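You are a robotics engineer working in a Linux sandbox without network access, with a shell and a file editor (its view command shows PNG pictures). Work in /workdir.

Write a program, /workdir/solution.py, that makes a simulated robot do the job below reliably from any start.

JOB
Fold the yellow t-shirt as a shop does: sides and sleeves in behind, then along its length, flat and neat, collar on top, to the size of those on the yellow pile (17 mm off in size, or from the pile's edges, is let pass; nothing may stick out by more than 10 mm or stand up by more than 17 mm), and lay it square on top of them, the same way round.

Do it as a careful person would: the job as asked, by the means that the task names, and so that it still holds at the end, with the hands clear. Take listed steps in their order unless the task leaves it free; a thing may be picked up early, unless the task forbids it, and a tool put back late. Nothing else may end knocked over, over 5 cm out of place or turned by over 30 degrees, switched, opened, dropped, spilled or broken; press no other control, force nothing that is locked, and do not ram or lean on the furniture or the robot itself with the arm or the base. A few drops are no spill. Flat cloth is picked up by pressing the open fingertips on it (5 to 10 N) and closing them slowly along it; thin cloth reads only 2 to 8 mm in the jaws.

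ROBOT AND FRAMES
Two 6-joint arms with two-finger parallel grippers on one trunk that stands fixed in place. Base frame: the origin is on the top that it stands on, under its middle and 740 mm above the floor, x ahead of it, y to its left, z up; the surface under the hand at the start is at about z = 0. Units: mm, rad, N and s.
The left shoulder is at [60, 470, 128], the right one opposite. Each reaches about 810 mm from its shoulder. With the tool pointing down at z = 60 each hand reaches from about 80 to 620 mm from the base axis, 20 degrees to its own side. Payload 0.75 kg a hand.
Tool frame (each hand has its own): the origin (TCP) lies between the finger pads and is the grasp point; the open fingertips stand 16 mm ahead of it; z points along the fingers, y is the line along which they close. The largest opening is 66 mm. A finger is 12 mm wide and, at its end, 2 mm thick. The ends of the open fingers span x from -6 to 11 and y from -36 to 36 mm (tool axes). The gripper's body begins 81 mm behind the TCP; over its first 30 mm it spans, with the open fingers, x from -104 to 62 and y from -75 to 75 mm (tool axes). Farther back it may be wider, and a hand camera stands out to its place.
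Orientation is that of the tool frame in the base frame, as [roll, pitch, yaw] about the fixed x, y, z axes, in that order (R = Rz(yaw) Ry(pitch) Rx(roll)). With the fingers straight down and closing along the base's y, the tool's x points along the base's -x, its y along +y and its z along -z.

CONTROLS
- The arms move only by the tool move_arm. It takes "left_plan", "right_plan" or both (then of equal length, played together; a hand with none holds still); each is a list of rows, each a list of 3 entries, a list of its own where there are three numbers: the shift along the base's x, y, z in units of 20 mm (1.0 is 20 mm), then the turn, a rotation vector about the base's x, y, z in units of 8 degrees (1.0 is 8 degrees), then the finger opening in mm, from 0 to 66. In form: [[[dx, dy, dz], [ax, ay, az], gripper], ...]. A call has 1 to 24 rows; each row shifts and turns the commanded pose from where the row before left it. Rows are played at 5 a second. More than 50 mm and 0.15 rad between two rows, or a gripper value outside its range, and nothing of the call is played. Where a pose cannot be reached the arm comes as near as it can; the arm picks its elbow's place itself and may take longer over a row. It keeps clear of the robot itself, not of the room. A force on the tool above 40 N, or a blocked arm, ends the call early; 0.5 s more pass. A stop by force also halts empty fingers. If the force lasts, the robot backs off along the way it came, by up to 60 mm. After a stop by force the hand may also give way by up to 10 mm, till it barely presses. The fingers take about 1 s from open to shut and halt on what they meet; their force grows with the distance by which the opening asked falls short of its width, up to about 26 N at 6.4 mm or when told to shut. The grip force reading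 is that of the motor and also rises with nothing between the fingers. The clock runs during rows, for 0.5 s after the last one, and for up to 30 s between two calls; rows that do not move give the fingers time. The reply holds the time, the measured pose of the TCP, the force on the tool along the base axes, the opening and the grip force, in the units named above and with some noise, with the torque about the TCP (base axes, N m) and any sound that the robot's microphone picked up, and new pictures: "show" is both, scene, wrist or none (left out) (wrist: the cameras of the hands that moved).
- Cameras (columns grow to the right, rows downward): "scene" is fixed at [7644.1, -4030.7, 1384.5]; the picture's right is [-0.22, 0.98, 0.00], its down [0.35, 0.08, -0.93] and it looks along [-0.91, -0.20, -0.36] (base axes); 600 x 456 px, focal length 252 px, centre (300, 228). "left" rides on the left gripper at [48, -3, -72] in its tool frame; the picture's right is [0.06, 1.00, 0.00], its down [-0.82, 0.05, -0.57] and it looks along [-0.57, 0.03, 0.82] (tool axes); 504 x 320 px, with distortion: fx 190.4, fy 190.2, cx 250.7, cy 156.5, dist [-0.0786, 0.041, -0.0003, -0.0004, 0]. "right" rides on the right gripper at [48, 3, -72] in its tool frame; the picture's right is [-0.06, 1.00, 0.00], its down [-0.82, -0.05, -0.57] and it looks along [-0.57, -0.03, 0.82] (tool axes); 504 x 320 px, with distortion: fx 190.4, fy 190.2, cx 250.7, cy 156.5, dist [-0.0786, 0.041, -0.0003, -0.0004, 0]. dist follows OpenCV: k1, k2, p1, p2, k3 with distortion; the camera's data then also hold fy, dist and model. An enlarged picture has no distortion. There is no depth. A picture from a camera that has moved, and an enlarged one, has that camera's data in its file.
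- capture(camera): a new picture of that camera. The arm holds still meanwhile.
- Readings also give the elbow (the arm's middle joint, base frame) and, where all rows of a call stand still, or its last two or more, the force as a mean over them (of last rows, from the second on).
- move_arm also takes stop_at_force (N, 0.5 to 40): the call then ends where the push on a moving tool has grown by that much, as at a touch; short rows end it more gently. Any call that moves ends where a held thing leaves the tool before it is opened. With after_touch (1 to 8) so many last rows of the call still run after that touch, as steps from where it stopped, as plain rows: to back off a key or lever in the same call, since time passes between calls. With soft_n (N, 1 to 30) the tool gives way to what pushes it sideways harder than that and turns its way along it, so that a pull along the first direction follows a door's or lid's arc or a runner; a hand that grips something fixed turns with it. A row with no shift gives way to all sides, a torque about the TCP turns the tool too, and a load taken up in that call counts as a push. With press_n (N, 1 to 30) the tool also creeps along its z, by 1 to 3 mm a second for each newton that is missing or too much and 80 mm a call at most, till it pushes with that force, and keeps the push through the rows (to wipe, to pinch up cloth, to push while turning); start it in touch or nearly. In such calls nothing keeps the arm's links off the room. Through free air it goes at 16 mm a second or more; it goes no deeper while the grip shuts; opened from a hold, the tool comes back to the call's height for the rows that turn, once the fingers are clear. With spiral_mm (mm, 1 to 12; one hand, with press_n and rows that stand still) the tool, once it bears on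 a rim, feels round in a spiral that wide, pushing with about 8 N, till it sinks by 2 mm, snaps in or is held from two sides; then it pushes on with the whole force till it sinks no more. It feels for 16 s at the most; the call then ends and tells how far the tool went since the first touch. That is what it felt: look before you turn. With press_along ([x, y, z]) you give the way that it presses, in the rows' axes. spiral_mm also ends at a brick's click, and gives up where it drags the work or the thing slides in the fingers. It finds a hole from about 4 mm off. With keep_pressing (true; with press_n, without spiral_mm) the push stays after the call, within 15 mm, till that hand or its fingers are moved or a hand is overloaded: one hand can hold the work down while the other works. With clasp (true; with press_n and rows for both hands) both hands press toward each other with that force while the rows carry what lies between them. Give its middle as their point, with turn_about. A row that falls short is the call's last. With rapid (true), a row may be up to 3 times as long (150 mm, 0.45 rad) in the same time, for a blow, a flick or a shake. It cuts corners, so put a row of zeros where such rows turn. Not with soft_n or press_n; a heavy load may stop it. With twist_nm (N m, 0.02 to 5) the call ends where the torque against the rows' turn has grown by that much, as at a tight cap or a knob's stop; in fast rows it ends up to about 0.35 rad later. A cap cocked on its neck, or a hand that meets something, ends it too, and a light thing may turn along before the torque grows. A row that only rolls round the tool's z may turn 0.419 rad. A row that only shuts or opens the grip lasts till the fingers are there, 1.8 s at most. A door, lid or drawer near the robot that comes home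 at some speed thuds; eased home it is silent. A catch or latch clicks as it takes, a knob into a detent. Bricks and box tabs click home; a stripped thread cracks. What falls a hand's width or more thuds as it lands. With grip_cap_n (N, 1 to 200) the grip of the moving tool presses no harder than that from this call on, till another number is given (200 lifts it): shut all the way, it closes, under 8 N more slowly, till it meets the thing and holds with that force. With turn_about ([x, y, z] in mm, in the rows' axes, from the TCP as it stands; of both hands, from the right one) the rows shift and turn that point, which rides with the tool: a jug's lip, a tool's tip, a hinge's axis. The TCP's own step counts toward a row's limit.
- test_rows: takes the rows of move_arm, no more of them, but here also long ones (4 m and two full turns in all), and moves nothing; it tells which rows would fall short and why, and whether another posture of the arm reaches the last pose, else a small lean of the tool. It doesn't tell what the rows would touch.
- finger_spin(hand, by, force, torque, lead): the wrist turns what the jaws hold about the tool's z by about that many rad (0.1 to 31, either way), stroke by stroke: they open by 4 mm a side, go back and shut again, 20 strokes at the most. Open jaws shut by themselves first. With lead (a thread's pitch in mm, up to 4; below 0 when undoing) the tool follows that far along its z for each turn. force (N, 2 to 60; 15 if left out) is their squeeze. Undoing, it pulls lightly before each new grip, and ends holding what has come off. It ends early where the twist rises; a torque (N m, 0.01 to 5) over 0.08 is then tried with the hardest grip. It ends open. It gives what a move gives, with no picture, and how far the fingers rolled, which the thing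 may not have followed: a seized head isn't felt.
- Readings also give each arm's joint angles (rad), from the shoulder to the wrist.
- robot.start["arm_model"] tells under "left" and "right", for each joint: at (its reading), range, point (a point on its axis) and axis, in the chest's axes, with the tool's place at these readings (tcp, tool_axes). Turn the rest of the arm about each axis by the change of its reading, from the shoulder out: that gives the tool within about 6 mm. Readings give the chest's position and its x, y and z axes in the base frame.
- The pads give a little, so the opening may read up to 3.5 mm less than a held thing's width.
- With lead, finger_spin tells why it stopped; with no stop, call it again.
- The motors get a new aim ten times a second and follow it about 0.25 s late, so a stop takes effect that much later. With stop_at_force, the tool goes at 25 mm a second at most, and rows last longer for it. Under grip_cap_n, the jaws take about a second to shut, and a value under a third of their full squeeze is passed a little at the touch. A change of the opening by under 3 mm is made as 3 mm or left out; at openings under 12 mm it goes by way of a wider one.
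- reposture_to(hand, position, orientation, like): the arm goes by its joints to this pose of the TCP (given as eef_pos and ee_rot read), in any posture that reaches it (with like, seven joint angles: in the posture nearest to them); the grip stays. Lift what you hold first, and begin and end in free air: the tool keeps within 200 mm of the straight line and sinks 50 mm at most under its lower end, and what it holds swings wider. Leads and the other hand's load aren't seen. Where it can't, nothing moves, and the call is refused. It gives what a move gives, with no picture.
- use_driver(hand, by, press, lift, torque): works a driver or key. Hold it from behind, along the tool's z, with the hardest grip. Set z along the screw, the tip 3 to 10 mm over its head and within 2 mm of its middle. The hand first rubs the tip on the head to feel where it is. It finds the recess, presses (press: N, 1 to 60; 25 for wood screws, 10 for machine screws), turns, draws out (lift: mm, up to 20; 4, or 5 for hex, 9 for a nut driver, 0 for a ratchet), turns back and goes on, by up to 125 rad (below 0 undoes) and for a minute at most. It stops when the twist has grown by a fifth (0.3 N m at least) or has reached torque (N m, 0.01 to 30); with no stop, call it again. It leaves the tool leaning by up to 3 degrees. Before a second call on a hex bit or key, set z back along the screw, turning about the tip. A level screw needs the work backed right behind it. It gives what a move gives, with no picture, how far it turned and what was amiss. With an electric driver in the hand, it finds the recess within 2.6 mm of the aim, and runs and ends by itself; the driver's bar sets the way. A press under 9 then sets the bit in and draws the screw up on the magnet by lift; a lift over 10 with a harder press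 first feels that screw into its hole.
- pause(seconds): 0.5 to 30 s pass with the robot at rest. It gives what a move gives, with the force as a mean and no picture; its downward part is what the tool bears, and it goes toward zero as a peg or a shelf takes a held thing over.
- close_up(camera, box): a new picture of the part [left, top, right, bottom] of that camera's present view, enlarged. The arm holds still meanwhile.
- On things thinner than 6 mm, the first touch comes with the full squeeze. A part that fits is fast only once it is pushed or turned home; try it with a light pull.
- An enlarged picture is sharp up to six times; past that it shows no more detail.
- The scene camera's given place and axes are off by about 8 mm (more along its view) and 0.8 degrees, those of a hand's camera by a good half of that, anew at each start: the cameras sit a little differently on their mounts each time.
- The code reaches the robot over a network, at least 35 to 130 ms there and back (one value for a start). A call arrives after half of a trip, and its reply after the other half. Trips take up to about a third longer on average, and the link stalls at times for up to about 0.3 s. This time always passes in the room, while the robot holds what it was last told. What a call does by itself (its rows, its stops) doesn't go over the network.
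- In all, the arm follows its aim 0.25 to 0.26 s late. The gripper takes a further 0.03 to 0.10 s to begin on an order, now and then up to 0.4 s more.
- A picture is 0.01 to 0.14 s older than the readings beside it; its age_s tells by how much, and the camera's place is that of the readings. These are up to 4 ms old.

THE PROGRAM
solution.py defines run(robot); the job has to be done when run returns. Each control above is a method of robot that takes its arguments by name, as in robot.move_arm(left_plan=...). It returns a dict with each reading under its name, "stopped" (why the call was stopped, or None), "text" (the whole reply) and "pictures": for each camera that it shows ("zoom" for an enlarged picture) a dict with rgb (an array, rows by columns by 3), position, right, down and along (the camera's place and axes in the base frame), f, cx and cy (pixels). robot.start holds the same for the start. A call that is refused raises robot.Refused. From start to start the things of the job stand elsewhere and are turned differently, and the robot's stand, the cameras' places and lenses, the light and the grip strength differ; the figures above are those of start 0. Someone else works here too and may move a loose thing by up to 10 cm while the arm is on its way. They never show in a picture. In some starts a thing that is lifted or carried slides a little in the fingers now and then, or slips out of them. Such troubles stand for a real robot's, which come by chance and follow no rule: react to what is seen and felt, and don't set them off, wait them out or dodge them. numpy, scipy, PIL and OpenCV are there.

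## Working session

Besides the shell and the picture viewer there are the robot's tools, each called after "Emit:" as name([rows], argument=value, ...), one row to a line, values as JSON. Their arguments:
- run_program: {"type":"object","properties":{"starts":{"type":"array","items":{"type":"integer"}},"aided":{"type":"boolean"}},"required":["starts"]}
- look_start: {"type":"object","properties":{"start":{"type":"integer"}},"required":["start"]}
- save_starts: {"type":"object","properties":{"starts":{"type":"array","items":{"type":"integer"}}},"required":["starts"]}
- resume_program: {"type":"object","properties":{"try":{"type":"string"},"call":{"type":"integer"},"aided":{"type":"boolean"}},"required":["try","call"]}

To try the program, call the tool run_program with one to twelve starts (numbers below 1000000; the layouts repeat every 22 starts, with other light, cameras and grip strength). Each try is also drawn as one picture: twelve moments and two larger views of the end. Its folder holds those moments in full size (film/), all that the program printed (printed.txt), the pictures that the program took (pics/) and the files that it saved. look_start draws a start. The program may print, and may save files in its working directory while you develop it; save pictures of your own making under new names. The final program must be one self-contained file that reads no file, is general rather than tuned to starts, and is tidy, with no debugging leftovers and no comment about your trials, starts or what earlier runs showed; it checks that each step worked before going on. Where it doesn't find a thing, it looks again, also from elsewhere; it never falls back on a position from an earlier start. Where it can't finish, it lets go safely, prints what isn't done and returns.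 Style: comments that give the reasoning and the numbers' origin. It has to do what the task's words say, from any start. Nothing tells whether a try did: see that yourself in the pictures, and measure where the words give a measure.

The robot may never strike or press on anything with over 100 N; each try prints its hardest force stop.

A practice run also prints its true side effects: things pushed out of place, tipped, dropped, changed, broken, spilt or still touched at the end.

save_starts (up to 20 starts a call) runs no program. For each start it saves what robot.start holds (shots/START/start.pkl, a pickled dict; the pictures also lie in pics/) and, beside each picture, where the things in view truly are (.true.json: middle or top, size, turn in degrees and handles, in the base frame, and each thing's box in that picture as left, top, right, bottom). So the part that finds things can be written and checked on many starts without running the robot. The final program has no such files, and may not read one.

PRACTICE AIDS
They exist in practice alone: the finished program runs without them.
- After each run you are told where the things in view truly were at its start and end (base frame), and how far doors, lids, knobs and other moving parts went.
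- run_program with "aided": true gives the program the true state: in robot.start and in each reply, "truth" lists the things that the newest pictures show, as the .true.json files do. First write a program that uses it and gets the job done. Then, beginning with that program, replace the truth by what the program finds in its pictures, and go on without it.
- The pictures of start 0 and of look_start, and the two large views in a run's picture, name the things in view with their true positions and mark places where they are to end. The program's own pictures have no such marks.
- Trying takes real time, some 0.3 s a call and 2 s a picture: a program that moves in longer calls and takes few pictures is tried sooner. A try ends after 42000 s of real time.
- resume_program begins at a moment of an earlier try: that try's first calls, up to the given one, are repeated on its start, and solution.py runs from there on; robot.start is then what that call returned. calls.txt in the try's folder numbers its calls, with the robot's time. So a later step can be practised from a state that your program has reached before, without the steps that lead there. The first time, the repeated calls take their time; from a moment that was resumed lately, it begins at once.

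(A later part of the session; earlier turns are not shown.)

```bash
cd /workdir/dev; cat p2_see.py p3_shape.py
```

```text
# ---------------------------------------------------------------------------
# Seeing the table.  Hand pictures are laid onto a level plane, which gives a
# plan view in millimetres.
# ---------------------------------------------------------------------------
class Plan:
    """A grid over part of the table: rows run along x, columns along y."""

    def __init__(self, centre, half, cell):
        self.cell = cell
        self.origin = np.asarray(centre[:2], float) - half
        self.shape = tuple((2 * np.broadcast_to(half, 2) / cell).astype(int) + 1)
        self.xy = self.origin + cell * np.stack(np.mgrid[:self.shape[0], :self.shape[1]], -1)

    def read(self, image, points):
        """An image's values at points given in millimetres."""
        index = (np.asarray(points)[..., :2] - self.origin) / self.cell
        return ndimage.map_coordinates(image, np.moveaxis(index, -1, 0), order=1, mode="nearest")

    def depth(self, mask):
        """The distance from a mask's edge in millimetres, positive inside."""
        inner, outer = (cv2.distanceTransform(m.astype(np.uint8), cv2.DIST_L2, 5) for m in (mask, ~mask))
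        return np.clip(np.where(mask, inner - .5, .5 - outer), -1e4, 1e4) * self.cell

    def opened(self, mask, radius):
        """The mask without its parts that are too narrow for a disc."""
        return self.depth(self.depth(mask) > radius) > -radius

    def closed(self, mask, radius):
        return ~self.opened(~mask, radius)

    def lay(self, view, z, hidden=()):
        """A view's colours on the plane at height z, and how well each cell is seen."""
        points = np.dstack([self.xy, np.broadcast_to(z, self.shape)])
        pixels = view.project(points)
        colour = cv2.remap(view.rgb, pixels, None, cv2.INTER_CUBIC).astype(np.float32) * view.gain
        ray = view.camera()[0] - points
        far = np.linalg.norm(ray, axis=2)
        sharp = np.minimum(view.k[0, 0] / far * self.cell, 1)
        return colour, cv2.remap(view.usable(hidden), pixels, None, cv2.INTER_LINEAR) * (ray[..., 2] / far) ** 2 * sharp

    def mosaic(self, views, z, hidden=()):
        total, weight = np.zeros(self.shape + (3,)), np.zeros(self.shape)
        for view in views:
            colour, w = self.lay(view, z, hidden)
            w = w.astype(float) ** 8      # nearly a choice of the best view, but without seams
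            total += colour * w[..., None]
            weight += w
        return (total / np.maximum(weight, 1e-30)[..., None]).astype(np.float32), weight > 1e-14


def balance(view):
    """The gains that make the grey table top read 200 in each colour."""
    spots = np.stack(np.mgrid[-300:501:12, -420:421:12, 0:1], -1).reshape(-1, 3)
    u, v = view.project(spots).round().astype(int).T
    inside = (u >= 0) & (u < view.rgb.shape[1]) & (v >= 0) & (v < view.rgb.shape[0])
    u, v = u[inside], v[inside]
    colours = view.rgb[v, u][view.free()[v, u]].astype(float)
    colours = colours[colours.min(1) > 0.68 * colours.max(1)]
    if len(colours) < 20:
        return np.full(3, 200 / np.percentile(view.rgb, 90), np.float32)
    bright = colours.sum(1)
    return (200 / np.median(colours[bright > 0.8 * np.percentile(bright, 85)], axis=0)).astype(np.float32)


def tint(colour):
    """How far a colour lacks blue (0 for grey), and its hue from 0 for red to 1 for pure yellow."""
    r, g, b = np.moveaxis(colour, -1, 0)
    return 1 - 2 * b / np.maximum(r + g, 1), (g - b) / np.maximum(r - b, 1)


def yellow(colour):
    """Shirt cloth has a strength of 0.45 to 0.7 at a hue of 0.75; bare wood about 0.35 at a hue of 0.6."""
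    strength, hue = tint(colour)
    return (strength > 0.31 + 2.2 * np.maximum(0.74 - hue, 0)) & (hue < 1.05) & (colour[..., 0] > 25)


def lettered(colour):
    """The dull violet of the print's lettering."""
    r, g, b = np.moveaxis(colour, -1, 0)
    return (b > 1.04 * g) & (r > 1.02 * g) & (b > 0.85 * r) & (g > 40) & (g < 175)


class Lookouts:
    """Safe poses from which the hand cameras look down on the table."""

    def __init__(self, arms):
        self.arms, self.poses = arms, {}
        for hand, sign in zip(HANDS, (1, -1)):
            found = []
            for height, out, swing, (yaw, lean) in itertools.product(
                    (260, 330, 410, 490), range(130, 620, 60), range(-165, 20, 12),
                    # With the hand turned round, the camera gets farthest out and still looks straight down.
                    [*itertools.product((-70, -35, 0, 35, 70), (-12, 0, 14)), (-140, -22), (140, -22)]):
                eye = at(SHOULDER[hand][:2] + out * towards(sign * rad(swing)), height)
                r = tool(sign * rad(swing + yaw), rad(lean) * towards(sign * rad(swing + yaw)))
                p = eye - r @ [48, 0, -72]      # where the camera rides on the hand
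                if sign * p[1] > 20 and (height > 300 or out > 450) and reachable(hand, p, r):
                    q = inverse(hand, p, r)
                    if pole_gap(hand, q) > 40:
                        found.append((q, eye, r))
            self.poses[hand] = [np.array(x) for x in zip(*found)]

    def quality(self, hand, spots):
        """How well each pose shows each spot: best from straight above and near."""
        _, eye, r = self.poses[hand]
        ray = (spots[None] - eye[:, None]).astype(np.float32)
        v = ray @ r.astype(np.float32)
        # Clear of the fingers and inside the picture: from 2 degrees short of the fingers' direction
        # to 23 beyond it, and 42 degrees to each side.
        inside = (-v[..., 0] > -0.035 * v[..., 2]) & (-v[..., 0] < 0.42 * v[..., 2]) & (np.abs(v[..., 1]) < 0.9 * v[..., 2])
        far = np.linalg.norm(ray, axis=2)
        return inside * (0.3 + 0.7 * (ray[..., 2] / far) ** 4) * np.minimum(480 / far, 1)

    def scan(self, spots, z=0., hands=HANDS, enough=0.8, rounds=4, zoom=2):
        """Pictures that together show all the spots, chosen one after another for what they add."""
        arms = self.arms
        spots = np.c_[np.asarray(spots)[:, :2], np.full(len(spots), z)]
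        qualities = {h: np.minimum(self.quality(h, spots), enough) for h in hands}
        have, views = np.zeros(len(spots)), []
        for _ in range(rounds):
            goals = {}
            for hand in sorted(hands, key=lambda h: -np.maximum(qualities[h] - have, 0).mean(1).max()):
                joints = self.poses[hand][0]
                gain = np.maximum(qualities[hand] - have, 0).mean(1)
                worth = gain / (1 + 0.08 * np.abs(joints - arms.joints(hand)).max(1))
                safe = (k for k in np.argsort(-worth)[:400] if gain[k] > 0.006 and arms.intrusion(hand, joints[k], 40) == 0)
                for k in itertools.islice(safe, 40):
                    if arms.clear({**goals, hand: joints[k]}):
                        goals[hand] = joints[k]
                        have = np.maximum(have, qualities[hand][k])
                        break
            if not goals:
                break
            arms.swing(goals, rest=1, grips=dict.fromkeys(goals, OPEN))
            for hand in goals:
                views += shoot(arms, hand, zoom)
        return views


def shoot(arms, hand, zoom=2):
    """A picture, and enlarged ones of those parts of its free half that show cloth."""
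    view = arms.view(hand)
    view.gain = arms.gain[hand] = balance(view)
    views = [view]
    cloth = yellow(view.rgb * view.gain) & view.free()
    cloth[170:] = False
    cloth = cv2.morphologyEx(cloth.astype(np.uint8), cv2.MORPH_OPEN, np.ones((3, 3), np.uint8)) > 0
    height, width = np.array(cloth.shape) // max(zoom, 1)
    while zoom > 1 and cloth.sum() > 150 and len(views) < 7:
        rows, columns = np.nonzero(cloth)
        left = int(np.clip(columns.min() - 12, 0, cloth.shape[1] - width))
        top = int(np.clip(rows[columns < left + width].min() - 12, 0, cloth.shape[0] - height))
        views.append(arms.view(hand, (left, top, left + width, top + height)))
        cloth[top:top + height - 12, left:left + width - (12 if left + width < cloth.shape[1] else 0)] = False
    return views


# ---------------------------------------------------------------------------
# The shirt's outline.  In the shirt's own frame u runs from the collar's two
# tips towards the hem and v across, from the middle line.
# ---------------------------------------------------------------------------
LENGTH, WIDTH = 430., 300.      # of the spread shirt's body, measured in plan views
# Half of the yoke's outline as (u, v): the back of the neck, the collar's tip and the sloping shoulder.
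HALF_YOKE = np.array([(12.5, 0), (12.3, 8), (11.6, 16), (10.3, 24), (8.3, 32), (5.6, 40), (2.8, 47), (1.5, 52),
                      (5, 57), (9, 63), (13, 71), (17, 79), (21, 87), (26, 97), (31, 108)])
YOKE = np.vstack([HALF_YOKE, HALF_YOKE[1:] * [1, -1]])


class Frame:
    """A place and a heading on the table."""

    def __init__(self, origin, angle):
        self.origin, self.angle = np.asarray(origin, float), float(angle)
        self.axes = np.array([towards(angle), towards(angle + math.pi / 2)])

    def world(self, uv):
        return self.origin + np.asarray(uv, float) @ self.axes

    def local(self, xy):
        return (np.asarray(xy)[..., :2] - self.origin) @ self.axes.T


class Shape:
    """A patch of cloth in a plan view."""

    def __init__(self, plan, colour, mask):
        self.plan, self.colour, self.mask = plan, colour, mask
        self.depth = cv2.GaussianBlur(plan.depth(mask), (0, 0), 0.8)
        self.points = plan.xy[mask]
        self.area = len(self.points) * plan.cell ** 2
        outline = max(cv2.findContours(mask.astype(np.uint8), cv2.RETR_EXTERNAL, cv2.CHAIN_APPROX_NONE)[0], key=len)
        self.outline = plan.origin + plan.cell * outline[:, 0, ::-1]
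        self.centre = self.points.mean(0)

    def inside(self, points):
        return self.plan.read(self.depth, points)

    def inward(self, point, radius=30):
        """The direction in which the cloth lies, seen from a point of its edge."""
        return unit(self.points[np.linalg.norm(self.points - point, axis=1) < radius].mean(0) - point)

    def printed(self):
        """The points that show the print's blue lettering."""
        return self.plan.xy[self.mask & lettered(self.colour)]

    def fit_yoke(self, span=115, body=150):
        """The frame that puts the yoke's outline on this one, and the mean miss in millimetres.

        The yoke is compared out to `span` on each side, and cloth has to follow it as far as `body`.
        """
        yoke = YOKE[np.abs(YOKE[:, 1]) < span]
        chest = np.mgrid[45:body + 1:35, -60:61:40].reshape(2, -1).T

        def misses(pose):
            frame = Frame(pose[:2], pose[2] / 100)
            return np.r_[self.inside(frame.world(yoke)), np.minimum(self.inside(frame.world(chest)), 0) / 2]

        def cost(pose):
            return np.minimum(np.abs(misses(pose)), 8).sum() / len(yoke)

        # Any point of the outline may be the back of the neck; the chord across it gives the heading.
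        points = self.outline[::2]
        reach = int(22 / self.plan.cell)
        chords = np.roll(points, reach, 0) - np.roll(points, -reach, 0)
        angles = np.arctan2(chords[:, 0], -chords[:, 1])
        ahead = np.c_[np.cos(angles), np.sin(angles)]
        flip = self.inside(points + 25 * ahead) < self.inside(points - 25 * ahead)
        angles, ahead[flip] = angles + math.pi * flip, -ahead[flip]
        starts = sorted(np.c_[points - HALF_YOKE[0, 0] * ahead, 100 * angles], key=cost)[:6]
        best = min((optimize.least_squares(misses, s, loss="cauchy", f_scale=1.5, diff_step=None, max_nfev=15,
                                           jac=lambda p: np.array([misses(p + e) - misses(p - e)
                                                                   for e in np.eye(3) / 2]).T).x
                    for s in starts), key=cost)
        return Frame(best[:2], wrap(best[2] / 100)), cost(best)


def cloth_patches(plan, views, z, hidden=()):
    """The patches of shirt cloth in a plan view at height z, the largest first."""
    colour, seen = plan.mosaic(views, z, hidden)
    colour = cv2.GaussianBlur(colour, (0, 0), 0.6)
    mask = plan.opened(yellow(colour) & seen, 3)
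    # The print is not yellow: add its strokes, and fill what is enclosed.
    lettering = (plan.depth(mask) > -9) & seen & lettered(colour)
    mask = ndimage.binary_fill_holes(plan.closed(mask | lettering, 3))
    labels, count = ndimage.label(mask)
    sizes = np.bincount(labels.ravel(), minlength=count + 1)[1:] * plan.cell ** 2
    return [Shape(plan, colour, labels == k + 1) for k in np.argsort(-sizes) if sizes[k] > 8000]
```

```bash
cd /workdir/dev; cat p4_hands.py
```

```text
# ---------------------------------------------------------------------------
# Handling cloth: choosing how to hold the hand, pinching and letting go.
# ---------------------------------------------------------------------------
HOPELESS = 14.     # a strain from which on a spot is taken to be out of reach


def strain(arms, hand, spot, forced=1., beside=None, wound=0.):
    """How awkward a spot is for a hand.

    `forced` weighs each rad by which the reach turns the tool, and `wound` a wrist that is turned far
    round; `beside` is the other arm's posture.
    """
    q = posture(hand, spot)
    p, r = forward(hand, q)[:2]
    crowding = 0. if beside is None else max(0., 30 - arm_gap({hand: q, other(hand): beside}))
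    return (np.linalg.norm(p + TIP * r[:, 2] - spot[:3]) + 100 * np.maximum(np.maximum(Q_MIN - q, q - Q_MAX), 0).sum()
            + 0.6 * max(0., 18 - pole_gap(hand, q)) + 0.5 * arms.intrusion(hand, q) + 0.4 * crowding
            + wound * (q[5] ** 2 + (q[3] + q[5]) ** 2) + 10 * wound * max(0., abs(q[5]) - 1.8)
            + forced * angle_between(r, tool(spot[3], spot[4:])))


def wedging(hand, spot, way):
    """How hard a fingertip is driven into the table for each newton that pushes it along that way.

    From about 0.8 on, friction holds it fast like a stick that is pushed ahead.
    """
    push = np.linalg.solve(give(hand, posture(hand, spot)), at(way, 0))
    return -push[2] / np.linalg.norm(push[:2])


def easiest(options, trouble):
    """Of (cost, thing) pairs, the thing whose cost plus trouble is least, and that sum."""
    best, least = None, math.inf
    for cost, thing in sorted(options, key=lambda option: option[0]):
        if cost >= least:
            break
        cost += trouble(thing)
        if cost < least:
            best, least = thing, cost
    return best, least


def landing(arms, hand, xy, z, across, slack=rad(45), lean=(0., 0.), dip=0., beside=None):
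    """The easiest spot, and its strain, at which both fingertips meet the table, closing about along `across`.

    The tool leans only about its closing line, so that the tips stay level, but for `dip`, by which the
    finger that closes in the direction of `across` stands lower than the other.
    """
    options = []
    for turn, side, pitch in itertools.product(np.linspace(-slack, slack, 7), (-1, 1),
                                               np.radians([-30, -20, -10, 0, 10, 20, 28, 35, 41, 46])):
        yaw = across + turn + side * math.pi / 2
        spot = make_spot(xy, z, yaw, pitch * towards(yaw) + dip * towards(across + turn))
        options.append(((turn / rad(25)) ** 2 + np.sum((pitch * towards(yaw) - lean) ** 2) / rad(28) ** 2, spot))

    def trouble(spot):
        way = towards(spot[3] + math.pi / 2)
        stuck = 30 * max(0., wedging(hand, spot, way * np.sign(way @ towards(across))) - 0.6) if dip else 0
        return strain(arms, hand, spot, 50, beside, 0.2) + stuck

    return easiest(options, trouble)


def aloft(arms, hand, xy, z, yaw, lean=(0., 0.), beside=None):
    """The easiest spot near the wished yaw and lean for a hand that already holds cloth, and its strain."""
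    extras = [np.zeros(2)] + [rad(size) * towards(rad(way)) for size in (8, 18, 30, 45, 60) for way in range(0, 360, 30)]
    options = [((turn / rad(15)) ** 2 + extra @ extra / rad(30) ** 2, make_spot(xy, z, yaw + turn, lean + extra))
               for turn in np.radians([0, -15, 15, -35, 35]) for extra in extras]
    return easiest(options, lambda spot: strain(arms, hand, spot, 0, beside))


def inward_leans(points):
    """Two grippers are too bulky to stand upright less than 260 mm apart: the lean that each then needs."""
    line = (points["left"] - points["right"])[:2]
    lean = rad(26) * min(1.1, max(0., (260 - np.linalg.norm(line)) / 120)) * unit(line)
    return {"left": -lean, "right": lean}


def farther_first(points):
    """The hands, the one that has the longer reach first."""
    return sorted(HANDS, key=lambda h: -np.linalg.norm(points[h][:2] - SHOULDER[h][:2]))


def both_aloft(arms, points, z, yaws, leans=None):
    """Spots for two hands that hold cloth and keep clear of each other, and the greater of their strains."""
    spots, worst, beside, leans = {}, 0., None, leans or inward_leans(points)
    for hand in farther_first(points):
        spots[hand], cost = aloft(arms, hand, points[hand], z, yaws[hand], leans[hand], beside)
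        worst, beside = max(worst, cost), posture(hand, spots[hand])
    return spots, worst


class Grip:
    """A pinch at the cloth's edge.

    The inner finger presses on the cloth, a bite's length inside the edge, and stays there.  The outer one
    comes down on the bare table, a little lower, and sweeps the edge up against it, with all its layers.
    """

    def __init__(self, arms, hand, edge, inward, bite, z=0., lean=(0., 0.), slack=rad(45), beside=None, dip=rad(6)):
        self.bite, self.opening = bite, min(OPEN, bite + 16)
        self.spot, self.cost = landing(arms, hand, edge + bite * inward, z, heading(inward), slack, lean, dip, beside)
        self.edge, self.inward = edge, inward
        # A leaning finger meets the table with one corner of its end, so that is what has to be aimed.
        flank = forward(hand, posture(hand, self.spot))[1][:, 0]
        self.spot = shifted(self.spot, flank * np.clip(30 * flank[2], -8, 4))
        closing = towards(self.spot[3] + math.pi / 2)
        self.drift = closing * np.sign(closing @ inward) * (self.opening / 2 - 1.5)

    def start(self):
        """The spot at which the open fingers come down."""
        return shifted(self.spot, -self.drift)

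    def correct(self, view, height):
        """Shifts the grip to where a close picture shows the edge, which lies at about that height."""
        steps = np.arange(-32., 42)
        along = np.array([-self.inward[1], self.inward[0]])
        xy = self.edge + steps[:, None, None] * self.inward + np.arange(-4, 5, 2)[:, None] * along
        pixels = view.project(np.dstack([xy, np.full(xy.shape[:2], height)]))
        seen = cv2.remap(view.usable(), pixels, None, cv2.INTER_LINEAR).min(1) > 0.1
        cloth = yellow(cv2.remap(view.rgb, pixels, None, cv2.INTER_LINEAR) * view.gain).mean(1) > 0.5
        # From outside inwards: three steps of bare table, then, after a blurred one or two, four of cloth.
        edges = [k for k in range(5, len(steps) - 4)
                 if seen[k - 5:k + 4].all() and cloth[k:k + 4].all() and not cloth[k - 5:k - 2].any()]
        NOTE("  edge", view.hand, steps[edges[0]] if edges else None, int(seen.sum()))  # DEV
        if edges:
            self.spot = shifted(self.spot, (steps[edges[0]] - 0.5) * self.inward)


def stand_off(arms, spots):
    """Brings the open hands to 100 mm from their spots: back along the fingers, if there is room for that."""
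    places = {}
    for hand, spot in spots.items():
        back = -100 * forward(hand, posture(hand, spot))[1][:, 2]
        places[hand] = easiest([(0, shifted(spot, back, max(back[2], 85))), (2, shifted(spot, z=100))],
                               lambda place: strain(arms, hand, place))[0]
    arms.travel({h: posture(h, s) for h, s in places.items()}, grips=dict.fromkeys(spots, OPEN), rest=1, learn=0.5)
    arms.spot.update(places)


def pressing(hand, spot, force, opening=0., beyond=1.5):
    """The command that presses the lowest corner of the fingertips straight down at a spot.

    The joints are springs, so it lies below the spot and off to one side, and `beyond` that by some
    millimetres for what isn't known of the height.
    """
    q = posture(hand, spot)
    x, y = forward(hand, q)[1][2, :2]
    corner = max(6 * x, -11 * x) + abs(y) * opening / 2     # a finger's end spans -6 to 11 mm along the tool's x
    yielding = give(hand, q)[2]
    way = -yielding * (force + beyond / yielding[2])
    return shifted(spot, way, way[2] + corner)


def pinch(arms, spots, openings, drifts=None, height=35., force=8.):
    """Presses the fingertips on the cloth and shuts them slowly, while the hands drift sideways.

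    A halt over the spot takes out what the joints' friction has left of error.
    """
    Move(arms, spots).to({h: shifted(s, z=height) for h, s in spots.items()}, 20, openings, 5).play(learn=1)
    PEEK(arms, spots, "hover")  # DEV
    near = {h: pressing(h, s, 0, arms.grip[h], -2) for h, s in spots.items()}
    pressed = {h: pressing(h, s, force, arms.grip[h]) for h, s in spots.items()}
    shut = {h: pressing(h, shifted(s, (drifts or {}).get(h, (0, 0))), force) for h, s in spots.items()}
    rows = math.ceil(max(arms.grip[h] for h in spots) / 7)
    if not Move(arms, spots).to(near, step=14).to(pressed).to().to(shut, grip=0, rows=rows).play():
        # Cloth that buckles between the fingers can pass for a lost hold, which ends the call.
        Move(arms, spots).to(grip=0).play()
    NOTE("pinched", {h: (arms.tip(h).round(1).tolist(), arms.width(h)) for h in spots})  # DEV


def take(arms, grips, edge_height, height=35.):
    """Has each hand look at its edge from close by, and pinch it.  Returns the hands that hold cloth."""
    stand_off(arms, {h: g.start() for h, g in grips.items()})
    for hand, grip in grips.items():
        view = arms.view(hand)
        _KEEP.setdefault("spy", []).append([len(_LOG), view, grip.spot.copy(), grip.inward, grip.bite, edge_height])  # DEV
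        grip.correct(view, edge_height)
    pinch(arms, {h: g.start() for h, g in grips.items()}, {h: g.opening for h, g in grips.items()},
          {h: g.drift for h, g in grips.items()}, height)
    for hand, grip in grips.items():
        NOTE("  slid", hand, arms.tip(hand)[:2] - grip.spot[:2])  # DEV
        grip.spot[:2] = arms.tip(hand)[:2]
    return [h for h in grips if holding(arms, [h])]


def holding(arms, hands):
    """Empty fingers read 0; even one layer of cloth keeps them 0.6 mm apart."""
    return all(arms.width(h) > 0.4 for h in hands)


def let_go(arms, hands, opening=30., strokes=None):
    """Opens and rises.

    A stroke is a sideways shift, which lays the pinched bit over: first the finger on that side moves
    away while the other one stays, then the other one follows it, rising.
    """
    PEEK(arms, hands, "held")  # DEV
    opened, stroked = {}, {}
    for hand in hands:
        stroke = (strokes or {}).get(hand, np.zeros(2))
        closing = forward(hand, arms.joints(hand))[1][:, 1] * opening / 2
        opened[hand] = shifted(arms.spot[hand], closing * np.sign(closing[:2] @ stroke), abs(closing[2]))
        stroked[hand] = shifted(opened[hand], stroke, 0.4 * np.linalg.norm(stroke))
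    move = Move(arms, hands).to(opened, grip=opening, rows=3).to().to(stroked, step=14)
    if not move.to({h: shifted(s, z=100) for h, s in stroked.items()}).play():
        Move(arms, hands).to(grip=opening).to({h: shifted(arms.spot[h], z=100) for h in hands}).play()


def stand_back(arms, *hands):
    arms.travel({h: np.r_[arms.joints(h)[0], DRAWN_IN] for h in hands})


def hang_and_lay(arms, end, side, way, span, length, shake=True, drag=25.):
    """Lifts what both hands hold till it hangs free, and draws it onto the table so that they end at `end`.

    `side` is the heading from the right hand to the left one, and `way` the direction of the drawing.
    Returns False if a hand has lost its hold.
    """
    held = {h: arms.spot[h] for h in HANDS}
    line = (held["left"] - held["right"])[:2]
    middle, top = (held["left"] + held["right"])[:2] / 2, length + 45
    start, turn = end - way * (length + drag), wrap(side - heading(line))

    def pair(centre, z, width=span, share=1.):
        half = width / 2 * towards(heading(line) + share * turn)
        return both_aloft(arms, {"left": centre + half, "right": centre - half}, z,
                          {h: s[3] + share * turn for h, s in held.items()})[0]

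    centre = start + way * 0.35 * length
    lift = Move(arms, HANDS).to({h: make_spot(s, 45, s[3], s[4:]) for h, s in held.items()})
    if not (lift.play() and holding(arms, HANDS)):
        return False
    move = Move(arms, HANDS).to(pair((middle + centre) / 2, 0.55 * top, min(span, np.linalg.norm(line) + 30), 0.7), 42)
    move.to(pair(centre, top), 42)
    if shake:
        for shift in (60, -60, 60, -60):
            move.to(pair(centre + way * shift, top, span - 10), 110)
    move.to(pair(start, top), 42).to(rows=2)
    move.to(pair(start + way * 25, length - 15), 42).to(pair(end - way * 45, 45), 42).to(pair(end, 12), 30)
    return move.play() and holding(arms, HANDS)
```

```bash
cd /workdir/dev; cat p5_fold.py lib2.py
```

```text
# ---------------------------------------------------------------------------
# Folding a shirt that lies spread and face down.
# ---------------------------------------------------------------------------
STATIONS = np.arange(35., LENGTH - 10, 10)    # the u at which the sides are measured


def reaches(shape, frame, stations=STATIONS):
    """How far the cloth reaches out from the middle line at each station, for v > 0 and for v < 0."""
    u, v = frame.local(shape.outline).T
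    near = np.abs(u - stations[:, None]) < 6
    return np.array([np.where(near, sign * v, 0).max(1) for sign in (1, -1)])


def ends(shape, frame, v, width=6):
    """The u at which the cloth begins and ends, at v from the middle line."""
    local = frame.local(shape.points)
    u = local[np.abs(local[:, 1] - v) < width, 0]
    return np.percentile(u, [0.5, 99.5])


def middle_line(shape, yoke):
    """The yoke's frame, turned half way towards the middle of the tail so that both flaps get wide enough."""
    tail = (STATIONS > 280) & (STATIONS < 390)
    one, two = reaches(shape, yoke)[:, tail]
    return Frame(yoke.origin, yoke.angle + 0.6 * np.median((one - two) / 2 / STATIONS[tail]))


def strip_line(shape, frame, stations=STATIONS[2:-3]):
    """The frame that runs midway between the two sides of the narrow shirt."""
    one, two = reaches(shape, frame, stations)
    slope, offset = np.polyfit(stations, (one - two) / 2, 1)
    return Frame(frame.world((0, offset)), frame.angle + slope)


class Turn:
    """One hand's turning in of a side, by its outermost cloth between two values of u."""

    def __init__(self, arms, hand, shape, frame, sign, zone, half, style):
        self.arms, self.hand, self.frame, self.sign, self.half, self.style = arms, hand, frame, sign, half, style
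        self.outward = sign * frame.axes[1]
        points = shape.plan.xy[shape.depth > 9]
        points = points[shape.inside(points + style["bite"] * self.outward) > 0]
        u, v = frame.local(points).T
        point = points[np.argmax(np.where((u > zone[0]) & (u < zone[1]), sign * v + zone[2] * u, -np.inf))]
        self.grip = Grip(arms, hand, point + style["bite"] * self.outward, -self.outward, style["bite"])

    def way(self):
        """The pinched point goes to its mirror image in the fold line, less what the fold's bend takes up."""
        spot = self.grip.spot
        u, out = self.frame.local(spot) * (1, self.sign)
        goal = min(2 * self.half - out + self.style["bend"], self.half - 14)
        height = 0.38 * (out - goal) + 12
        self.note = (self.hand, self.sign, round(u), round(out), round(goal))  # DEV
        return [aloft(self.arms, self.hand, self.frame.world((u, self.sign * (out + share * (goal - out)))), z, spot[3],
                      (1 - share) * spot[4:] + share * self.style["to"] * self.outward)[0]
                for share, z in ((0.2, 0.8 * height), (0.65, height), (1, 13))]

    def postures(self):
        return [posture(self.hand, spot) for spot in [self.grip.start()] + self.way()]


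def turn_in(arms, shape, frame, needs, half, style):
    """Turns in the first of the needed (side, zone), and another with the other hand if the two keep apart.

    Returns those that were held to the end.
    """
    turns = {h: Turn(arms, h, shape, frame, *needs[0], half, style) for h in HANDS}
    first = min(HANDS, key=lambda h: turns[h].grip.cost + 0.002 * np.linalg.norm(turns[h].grip.spot[:3] - SHOULDER[h]))
    if turns[first].grip.cost > HOPELESS:
        raise Trouble("a side of the shirt is out of reach")
    turns, jobs, second = {first: turns[first]}, {first: needs[0]}, other(first)
    for sign, zone in needs[1:]:
        if sign != needs[0][0] and zone != needs[0][1] and all(n[0] != sign for n in needs[:needs.index((sign, zone))]):
            turn = Turn(arms, second, shape, frame, sign, zone, half, style)
            if turn.grip.cost < 6 and all(arm_gap({first: a, second: b}) > 35
                                          for a, b in zip(turns[first].postures(), turn.postures())):
                turns[second], jobs[second] = turn, (sign, zone)
                break
    else:
        stand_back(arms, second)
    held = take(arms, {h: t.grip for h, t in turns.items()}, 7)
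    if held:
        ways, move = {h: turns[h].way() for h in held}, Move(arms, held)
        NOTE("  turn", [turns[h].note for h in held])  # DEV
        for k in range(3):
            move.to({h: way[k] for h, way in ways.items()}, step=30)
        move.play()
    done = [jobs[h] for h in held if holding(arms, [h])]
    let_go(arms, turns, 28, {h: -t.outward * style["stroke"] * (h in held) for h, t in turns.items()})
    return done


def smooth_in(arms, frame, sign, u, reach, half, force):
    """Rolls a flap farther in by stroking it: the fold moves by two thirds of the stroke."""
    outward = sign * frame.axes[1]
    point = frame.world((u, sign * (reach - 18)))
    options = {h: landing(arms, h, point, 4, frame.angle, lean=-rad(10) * outward) for h in HANDS}
    hand = min(HANDS, key=lambda h: options[h][1])
    spot, stroke = options[hand][0], -outward * min(1.4 * (reach - half), 44)
    NOTE("  smooth", hand, sign, u, round(reach), round(np.linalg.norm(stroke)))  # DEV
    stand_back(arms, other(hand))
    stand_off(arms, {hand: spot})
    Move(arms, [hand]).to({hand: shifted(spot, z=35)}, 24).play(learn=1)
    pressed = pressing(hand, shifted(spot, z=-1), force, beyond=0)
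    move = Move(arms, [hand]).to({hand: pressed}, 14).to({hand: shifted(pressed, stroke)}, 11).to()
    move.to({hand: shifted(spot, stroke, 100)}).play()


def sides_of(frame):
    """The sign of v on each hand's side of the shirt."""
    left = 1 if frame.axes[1][1] > 0 else -1
    return {"left": left, "right": -left}


def take_shoulders(arms, shape, frame, style):
    """Has the hands pinch the narrow shirt's shoulders.  Returns their grips, or None if one has missed.

    Only upright fingers pinch surely, and the grippers are too bulky to stand upright side by side,
    so the first one leans out of the way before the second one comes.
    """
    room = reaches(shape, frame, np.array([45.]))[:, 0]
    places = {h: sign * np.clip(room[int(sign < 0)] - 13, 62, 78) for h, sign in sides_of(frame).items()}
    edges = {h: frame.world((ends(shape, frame, v)[0], v)) for h, v in places.items()}
    grips, beside = {}, None
    for hand in farther_first(edges)[::-1]:
        grip = grips[hand] = Grip(arms, hand, edges[hand], frame.axes[0], style["bite"], beside=beside)
        NOTE("shoulder", hand, frame.local(grip.spot), grip.spot[3:], grip.cost)  # DEV
        if beside is None:
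            stand_back(arms, other(hand))
        if not take(arms, {hand: grip}, 6):
            let_go(arms, grips, 30)
            return None
        if beside is None:
            spot = aloft(arms, hand, grip.spot, 14, grip.spot[3], rad(38) * unit(edges[other(hand)] - edges[hand]))[0]
            Move(arms, [hand]).to({hand: spot}).play()
            beside = posture(hand, spot)
    return grips


def side_grips(arms, shape, frame, u, bite, dip):
    """Grips for both hands across the two sides, level with each other."""
    room = reaches(shape, frame, np.array([u]))[:, 0]
    signs = sides_of(frame)
    edges = {h: frame.world((u, sign * room[int(sign < 0)])) for h, sign in signs.items()}
    return {h: Grip(arms, h, edges[h], -sign * frame.axes[1], bite, slack=rad(20), dip=dip)
            for h, sign in signs.items()}


def fold_up(arms, shape, frame, line, end, style):
    """Folds the narrow shirt about u = line, by one of its ends."""
    grips = take_shoulders(arms, shape, frame, style)
    if not grips:
        return False
    held = {h: frame.local(g.spot) for h, g in grips.items()}
    height = style["arc"] * LENGTH / 2

    def way(share, z):
        points = {h: frame.world((u + share * 2 * (line - u), v)) for h, (u, v) in held.items()}
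        return both_aloft(arms, points, z, {h: g.spot[3] for h, g in grips.items()},
                          {h: lean - share * style["trail"] * grips[h].inward for h, lean in inward_leans(points).items()})[0]

    move = Move(arms, HANDS)
    for share, z in ((0.02, 35), (0.28, 0.85 * height), (0.55, height), (0.9, 55)):
        move.to(way(share, z), step=40)
    move.play(learn=1)
    Move(arms, HANDS).to(way(1, 24), step=30).play()
    let_go(arms, HANDS, style["bite"] + 10, {h: g.inward * style["stroke"] for h, g in grips.items()})
    return True
def look(A, L, name, spots, z, hidden, zoom=2, rounds=3):
    if min(A.tip(h)[2] for h in HANDS) < 260 and arm_gap({h: A.joints(h) for h in HANDS}) < 120:
        stand_back(A, *HANDS)
    views = L.scan(spots, z, rounds=rounds, zoom=zoom)
    KEEP(name, views)
    t = TRUTH(A); KEEP(name + "_T", t)
    if t: NOTE(name, "open", t["lies_open"], "top", t["top_z"], "centre", t["centre"], t["own_corners"], t["neck"], "corners", t["corners"])
    P = Plan((spots.max(0) + spots.min(0)) / 2, np.ptp(spots, axis=0) / 2 + 70, 1.5)
    return cloth_patches(P, views, z, hidden)[0]
def area(F, u, v):
    return F.world(np.stack(np.meshgrid(np.linspace(*u, 11), np.linspace(*v, 9)), -1).reshape(-1, 2))
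def corner_grips(S, way, inset):
    side = heading(way) + math.pi / 2
    pts = S.plan.xy[S.depth > inset]
    return {h: pts[np.argmax(pts @ (way + s * .8 * towards(side)))] for h, s in zip(HANDS, (1, -1))}
def stereo(A, L, name, centre, z, hand="right"):
    stand_back(A, other(hand))
    spots = area(Frame(centre, 0), (-110, 110), (-110, 110))
    views = L.scan(spots, z, hands=[hand], rounds=1, enough=1)
    p, r = forward(hand, A.joints(hand))[:2]
    for s in (70, -70):
        q = inverse(hand, p + s * r[:, 1], r)
        if reachable(hand, p + s * r[:, 1], r) and pole_gap(hand, q) > 25 and A.clear({hand: q}):
            A.swing({hand: q}, rest=1); views += shoot(A, hand)
    KEEP(name, views); KEEP(name + "_T", TRUTH(A))
```

```bash
cd /workdir/dev; cat e11.py e12.py k13.py; cat build.sh; cat piles.json | head -c 1500
```

```text
def run(robot):
    A = Arms(robot); v = VARIANT(robot)
    try:
        NOTE(v, survey(A)); L = Lookouts(A); KEEP("survey", [])
        pile = Frame((229, -265), rad(-28))
        box = [np.array([[*pile.world((a * 125, b * 105)), z] for a in (-1, 1) for b in (-1, 1) for z in (0, 66)])]
        A.skyline = lambda p: np.where((np.abs(pile.local(p)) < (125, 105)).all(1), 70, np.where(p[:, 0] > 700, 280, 6))
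        spots = {"left": make_spot((108, 108), 4, rad(-70), rad(12) * towards(rad(-75))), "right": make_spot((290, 58), 4, rad(70), rad(12) * towards(rad(66)))}
        stand_off(A, spots); pinch(A, spots, 30, height=56, force=6)
        NOTE("lay1", hang_and_lay(A, np.array([165, 150.]), rad(80), -towards(rad(-10)), 318, 340, drag=30))
        let_go(A, HANDS, 40)
        S = look(A, L, "one", area(Frame((320, 130), 0), (-190, 190), (-200, 200)), 5, box)
        way = towards(rad(-13)); F = Frame((158, 133), rad(-12))
        for k in range(2):
            g = corner_grips(S, way, 17)
            spots = {h: landing(A, h, g[h], 2, heading(way))[0] for h in HANDS}
            stand_off(A, spots); pinch(A, spots, 28, force=7)
            NOTE("lay2", g, hang_and_lay(A, np.array([552, 53.]), rad(77), way, np.linalg.norm(g["left"] - g["right"]) + 5, 400, shake=False, drag=20))
            let_go(A, HANDS, 36, dict.fromkeys(HANDS, way * 8))
            S = look(A, L, f"two{k}", np.vstack([area(F, (-10, 440), (-160, 160)), area(F, (40, 180), (-225, 225))[::3]]), 5, box)
            yoke, miss = S.fit_yoke(); NOTE("yoke", yoke.origin, math.degrees(yoke.angle), miss)
            if miss < 2.2: break
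        else: return
        F = middle_line(S, yoke); st = dict(bite=19, bend=4, to=rad(12), stroke=14); half = 88
        hem, sleeve = (365, 450, .4), (25, 190, -.2)
        needs = [(-1, hem), (1, hem), (-1, sleeve), (1, sleeve)]
        def report(name):
            sp = reaches(S, F) - 90; NOTE(name, F.origin, round(math.degrees(F.angle), 1), sp[0, ::3].round().astype(int), sp[1, ::3].round().astype(int)); return sp
        for k in range(5):
            report("spare")
            done = turn_in(A, S, F, needs, half, st)
            needs = [n for n in needs if n not in done]
            S = look(A, L, f"side{k}", np.vstack([area(F, (-10, 440), (-125, 125))] + [area(F, (40, 180), (-225, 225))[::3]] * bool(needs)), 7, box)
            if not needs:
                FAKE(A, F, 0, 430, 99)
                sp = reaches(S, F) - 90
                for sign, side in zip((1, -1), sp):
                    for zone in (sleeve, hem):
                        if side[(STATIONS > zone[0]) & (STATIONS < zone[1])].max() > 34: needs.append((sign, zone))
                if not needs: break
        for k in range(3):
            sp = report("before")
            i, j = np.unravel_index(sp.argmax(), sp.shape)
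            if sp.max() < 7: break
            u = np.clip(STATIONS[sp[i] > sp.max() - 3].mean(), 55, 395)
            smooth_in(A, F, 1 - 2 * i, u, 90 + sp[i][np.abs(STATIONS - u) < 25].mean(), half, 0)
            S = look(A, L, f"smooth{k}", area(F, (-10, 440), (-110, 110)), 7, box)
        report("final"); F = strip_line(S, F); report("strip")
        kind = "BBBBBBBBAADD"[v]; by_hem = kind == "A"
        for k in range(2):
            ok = fold_up(A, S, F, 226 if by_hem else 228, int(by_hem), dict(bite=21, arc=.6, stroke=14, trail=rad(12)) if by_hem else dict(bite=26, arc=(.55, .85)[v % 2], stroke=20, trail=rad(12)))
            FAKE(A, F, 0 if by_hem else 230, 220 if by_hem else 450, 93)
            S = look(A, L, "half", area(F, (-10, 440) if not ok else (-10, 235) if by_hem else (215, 465), (-110, 110)), 14 if ok else 7, box)
            if ok: break
        stereo(A, L, "packet", S.centre, 20, "left")
        F = strip_line(S, F, np.arange(45., 200, 10) + (0 if by_hem else 205))
        uv = F.local(S.points); lo, hi = np.percentile(uv, [.1, 99.9], axis=0); NOTE("packet", lo, hi, hi - lo)
        bite = (20, 28)[v // 2 % 2] if kind == "B" else (44, 50)[v % 2]
        G = side_grips(A, S, F, hi[0] - 60, bite, 6) if kind == "B" else end_grips(A, S, F, int(not by_hem), bite, 5)
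        NOTE("carry", {h: (F.local(g.spot), g.spot[3:], g.cost) for h, g in G.items()})
        take(A, G, 12 if kind == "B" else 6, 50)
        held = {h: F.local(g.spot) for h, g in G.items()}
        mid = np.array([(lo[0] + hi[0]) / 2, 0]); flip = -1 if by_hem else 1
        goal = {h: pile.world((p - mid) * (flip, 1)) for h, p in held.items()}
        hang = abs(np.mean([p[0] for p in held.values()]) - (hi[0] if by_hem else lo[0])) + 8
        draw = pile.axes[0]; turn = wrap(pile.angle - F.angle); back = -flip * F.axes[0]
        pitch = rad(30) * (v // 4 % 2) if kind == "B" else 0
        m = Move(A, HANDS)
        def go(points, z, share, step=42, up=1.):
            leans = {h: rot_z(share * turn)[:2, :2] @ g.spot[4:] + up * pitch * draw for h, g in G.items()} if kind == "B" else None
            spots, c = both_aloft(A, points, z, {h: g.spot[3] + share * turn for h, g in G.items()}, leans); m.to(spots, step)
            NOTE("   way", round(z), round(c, 1), {h: (s, forward(h, posture(h, s))[1][:, 2]) for h, s in spots.items()})
        for a, z in ((5, 45), (.3 * hang, .78 * hang), (.85 * hang, 62 + hang + 25)):
            go({h: g.spot[:2] + back * a for h, g in G.items()}, z, 0, up=min(z / 150, 1))
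        go({h: p - draw * (hang + 0) for h, p in goal.items()}, 62 + hang + 25, 1, 36)
        if not m.play(learn=.7): return
        KEEP("hang", [A.view("right"), A.view("left")]); t = TRUTH(A); NOTE("hang", t["own_corners"], t["neck"], t["centre"], [A.width(h) for h in HANDS])
        m = Move(A, HANDS)
        for a, z in ((hang - 8, hang - 10), (.6 * hang, .66 * hang), (20, 50)):
            go({h: p - draw * a for h, p in goal.items()}, 62 + z, 1, 30)
        m.play(learn=1)
        KEEP("low", [A.view("right"), A.view("left")])
        m = Move(A, HANDS)
        if kind == "B":
            go({h: p + draw * 4 for h, p in goal.items()}, 62 + 36, 1, 30); go(goal, 62 + 11, 1, 14, up=.3)
        else: go(goal, 62 + (20 if by_hem else 10), 1, 20)
        m.play()
        signs = sides_of(pile)
        let_go(A, HANDS, min(bite + 12, 66), {h: (pile.axes[1] * signs[h] if kind == "B" else draw) * bite * .6 for h in HANDS})
        stand_back(A, *HANDS)
        def final(name):
            stereo(A, L, name, pile.origin, 80)
            try:
                S = cloth_patches(Plan(pile.origin, np.array([200, 200]), 1.5), _KEEP[name], 75)[0]; uv = pile.local(S.points); NOTE("on pile", np.percentile(uv, [.2, 99.8], axis=0).T.ravel())
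            except IndexError: pass
            t = TRUTH(A); NOTE(name, "top", t["top_z"], "local", pile.local(np.array(t["corners"])).round().tolist(), "own", pile.local(np.array(t["own_corners"])).round().tolist(), "neck", pile.local(np.array(t["neck"])), "centre", pile.local(np.array(t["centre"])))
        final("pile")
        h = "right"
        for k, (u, w) in enumerate(((-96, -45), (-96, 45), (60, 42), (60, -42))):
            spot = landing(A, h, pile.world((u, w)), 72, pile.angle + math.pi / 2)[0]
            if k == 0: stand_off(A, {h: spot}); m = Move(A, [h])
            m.to({h: shifted(spot, z=45)}).to({h: spot}, 16).to({h: pressing(h, spot, 3)}).to().to({h: shifted(spot, z=45)}, 25)
        m.to({h: shifted(spot, z=120)}).play()
        final("patted")
    finally:
        DUMP()
def setup(robot, start):
    A = Arms(robot); RESTORE(A, start); L = Lookouts(A)
    pile = Frame((229, -265), rad(-28))
    box = [np.array([[*pile.world((a * 125, b * 105)), z] for a in (-1, 1) for b in (-1, 1) for z in (0, 66)])]
    A.skyline = lambda p: np.where((np.abs(pile.local(p)) < (125, 105)).all(1), 70, np.where(p[:, 0] > 700, 280, 6))
    return A, L, pile, box
def final(A, L, pile, name):
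    stereo(A, L, name, pile.origin, 80)
    try:
        S = cloth_patches(Plan(pile.origin, np.array([200, 200]), 1.5), _KEEP[name], 75)[0]; uv = pile.local(S.points); NOTE("on pile", np.percentile(uv, [.2, 99.8], axis=0).T.ravel())
    except IndexError: pass
    t = TRUTH(A); NOTE(name, "top", t["top_z"], "local", pile.local(np.array(t["corners"])).round().tolist(), "own", pile.local(np.array(t["own_corners"])).round().tolist(), "neck", pile.local(np.array(t["neck"])), "centre", pile.local(np.array(t["centre"])))
def carry(A, L, pile, S, F, back_from_tip, bite, dip, inlean, pitch):
    uv = F.local(S.points); lo, hi = np.percentile(uv, [.1, 99.9], axis=0); NOTE("packet", lo, hi, hi - lo)
    G = side_grips(A, S, F, hi[0] - back_from_tip, bite, dip)
    NOTE("carry", {h: (F.local(g.spot), g.spot[3:], g.cost) for h, g in G.items()})
    take(A, G, 12, 50)
    held = {h: F.local(g.spot) for h, g in G.items()}
    mid = np.array([(lo[0] + hi[0]) / 2, 0])
    goal = {h: pile.world(p - mid) for h, p in held.items()}
    hang = abs(np.mean([p[0] for p in held.values()]) - lo[0]) + 8
    draw = pile.axes[0]; turn = wrap(pile.angle - F.angle); back = -F.axes[0]
    m = Move(A, HANDS)
    def go(points, z, share, step=42, up=1., inw=1.):
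        leans = {h: rot_z(share * turn)[:2, :2] @ (g.spot[4:] + inw * inlean * g.inward + up * pitch * F.axes[0]) for h, g in G.items()}
        spots, c = both_aloft(A, points, z, {h: g.spot[3] + share * turn for h, g in G.items()}, leans); m.to(spots, step)
        NOTE("   way", round(z), round(c, 1), {h: (s, forward(h, posture(h, s))[1][:, 2], posture(h, s)) for h, s in spots.items()})
    for a, z in ((5, 45), (.3 * hang, .78 * hang), (.85 * hang, 62 + hang + 25)):
        go({h: g.spot[:2] + back * a for h, g in G.items()}, z, 0, up=min(z / 150, 1), inw=min(z / 150, 1))
    go({h: p - draw * (hang + 0) for h, p in goal.items()}, 62 + hang + 25, 1, 36)
    if not m.play(learn=.7): return
    KEEP("hang", [A.view("right"), A.view("left")]); t = TRUTH(A); NOTE("hang", t["own_corners"], t["neck"], t["centre"], [A.width(h) for h in HANDS])
    m = Move(A, HANDS)
    for a, z in ((hang - 8, hang - 10), (.6 * hang, .66 * hang), (20, 50)):
        go({h: p - draw * a for h, p in goal.items()}, 62 + z, 1, 30)
    m.play(learn=1)
    KEEP("low", [A.view("right"), A.view("left")])
    m = Move(A, HANDS)
    go({h: p + draw * 4 for h, p in goal.items()}, 62 + 36, 1, 30); go(goal, 62 + 11, 1, 14, up=.3)
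    m.play()
    KEEP("down", [A.view("right"), A.view("left")])
    signs = sides_of(pile)
    let_go(A, HANDS, min(bite + 12, 66), {h: pile.axes[1] * signs[h] * bite * .6 for h in HANDS})
    stand_back(A, *HANDS)
    final(A, L, pile, "pile")
def run(robot):
    try:
        A, L, pile, box = setup(robot, 13)
        F = Frame((158.19, 135.52), rad(-13.6)); FAKE(A, F, 0, 430, 94)
        S = look(A, L, "strip", area(F, (-10, 120), (-110, 110)), 7, box, rounds=1)
        ok = fold_up(A, S, F, 228, 0, dict(bite=23, arc=.6, stroke=20, trail=rad(12)))
        if not ok: return
        FAKE(A, F, 230, 450, 93)
        S = look(A, L, "half", area(F, (215, 465), (-110, 110)), 14, box)
        stereo(A, L, "packet", S.centre, 20, "left")
        F = strip_line(S, F, np.arange(45., 200, 10) + 205); NOTE("F", F.origin, F.angle)
        carry(A, L, pile, S, F, 52, 24, rad(15), rad(15), rad(15))
    finally:
        DUMP()
KEYS = {(264.3, 371.8): 0, (253.1, 334.1): 1, (324.2, 442.1): 2, (232.7, 348.5): 3, (352.9, 394.4): 4, (319.8, 481.3): 5, (279.4, 312.2): 6, (341.6, 355.7): 7, (260.4, 384.7): 8, (351.8, 447.1): 9, (386.1, 458.5): 10, (330.9, 454.5): 11}
def VARIANT(robot):
    p = robot.start["left_eef_pos"]
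    return KEYS[min(KEYS, key=lambda k: abs(k[0] - p[0]) + abs(k[1] - p[1]))]
#!/bin/bash
cd /workdir/dev; cat p0_dev.py p[1-8]_*.py "$@" > ../solution.py; python3 -m py_compile ../solution.py; rm -rf ../__pycache__
{"0": [167.0, -211.0, 31.0, 137.0, 153.0], "1": [197.0, -209.0, -19.0, 175.0, 46.0], "2": [255.0, -171.0, 8.0, 111.0, 208.0], "3": [175.0, -168.0, -8.0, 75.0, 173.0], "4": [222.0, -191.0, 23.0, 45.0, 149.0], "5": [197.0, -212.0, -34.0, 175.0, 26.0], "6": [203.0, -176.0, -13.0, 170.0, 146.0], "7": [226.0, -151.0, -9.0, 133.0, 127.0], "8": [239.0, -199.0, -36.0, 176.0, 233.0], "9": [125.0, -231.0, -7.0, 161.0, 97.0], "10": [201.0, -210.0, -6.0, 124.0, 121.0], "11": [165.0, -272.0, -12.0, 139.0, 141.0], "12": [84.0, -222.0, 8.0, 128.0, 125.0], "13": [229.0, -265.0, -28.0, 195.0, 89.0], "14": [127.0, -186.0, 18.0, 168.0, 168.0], "15": [40.0, -208.0, 24.0, 9.0, 161.0], "16": [253.0, -103.0, -13.0, 72.0, 226.0], "17": [38.0, 229.0, -170.0, 20.0, -179.0], "18": [251.0, -228.0, 29.0, 174.0, 44.0], "19": [123.0, -232.0, 3.0, 195.0, 70.0], "20": [252.0, -115.0, -33.0, 118.0, 148.0], "21": [-15.0, -245.0, 14.0, 90.0, 178.0]}
```

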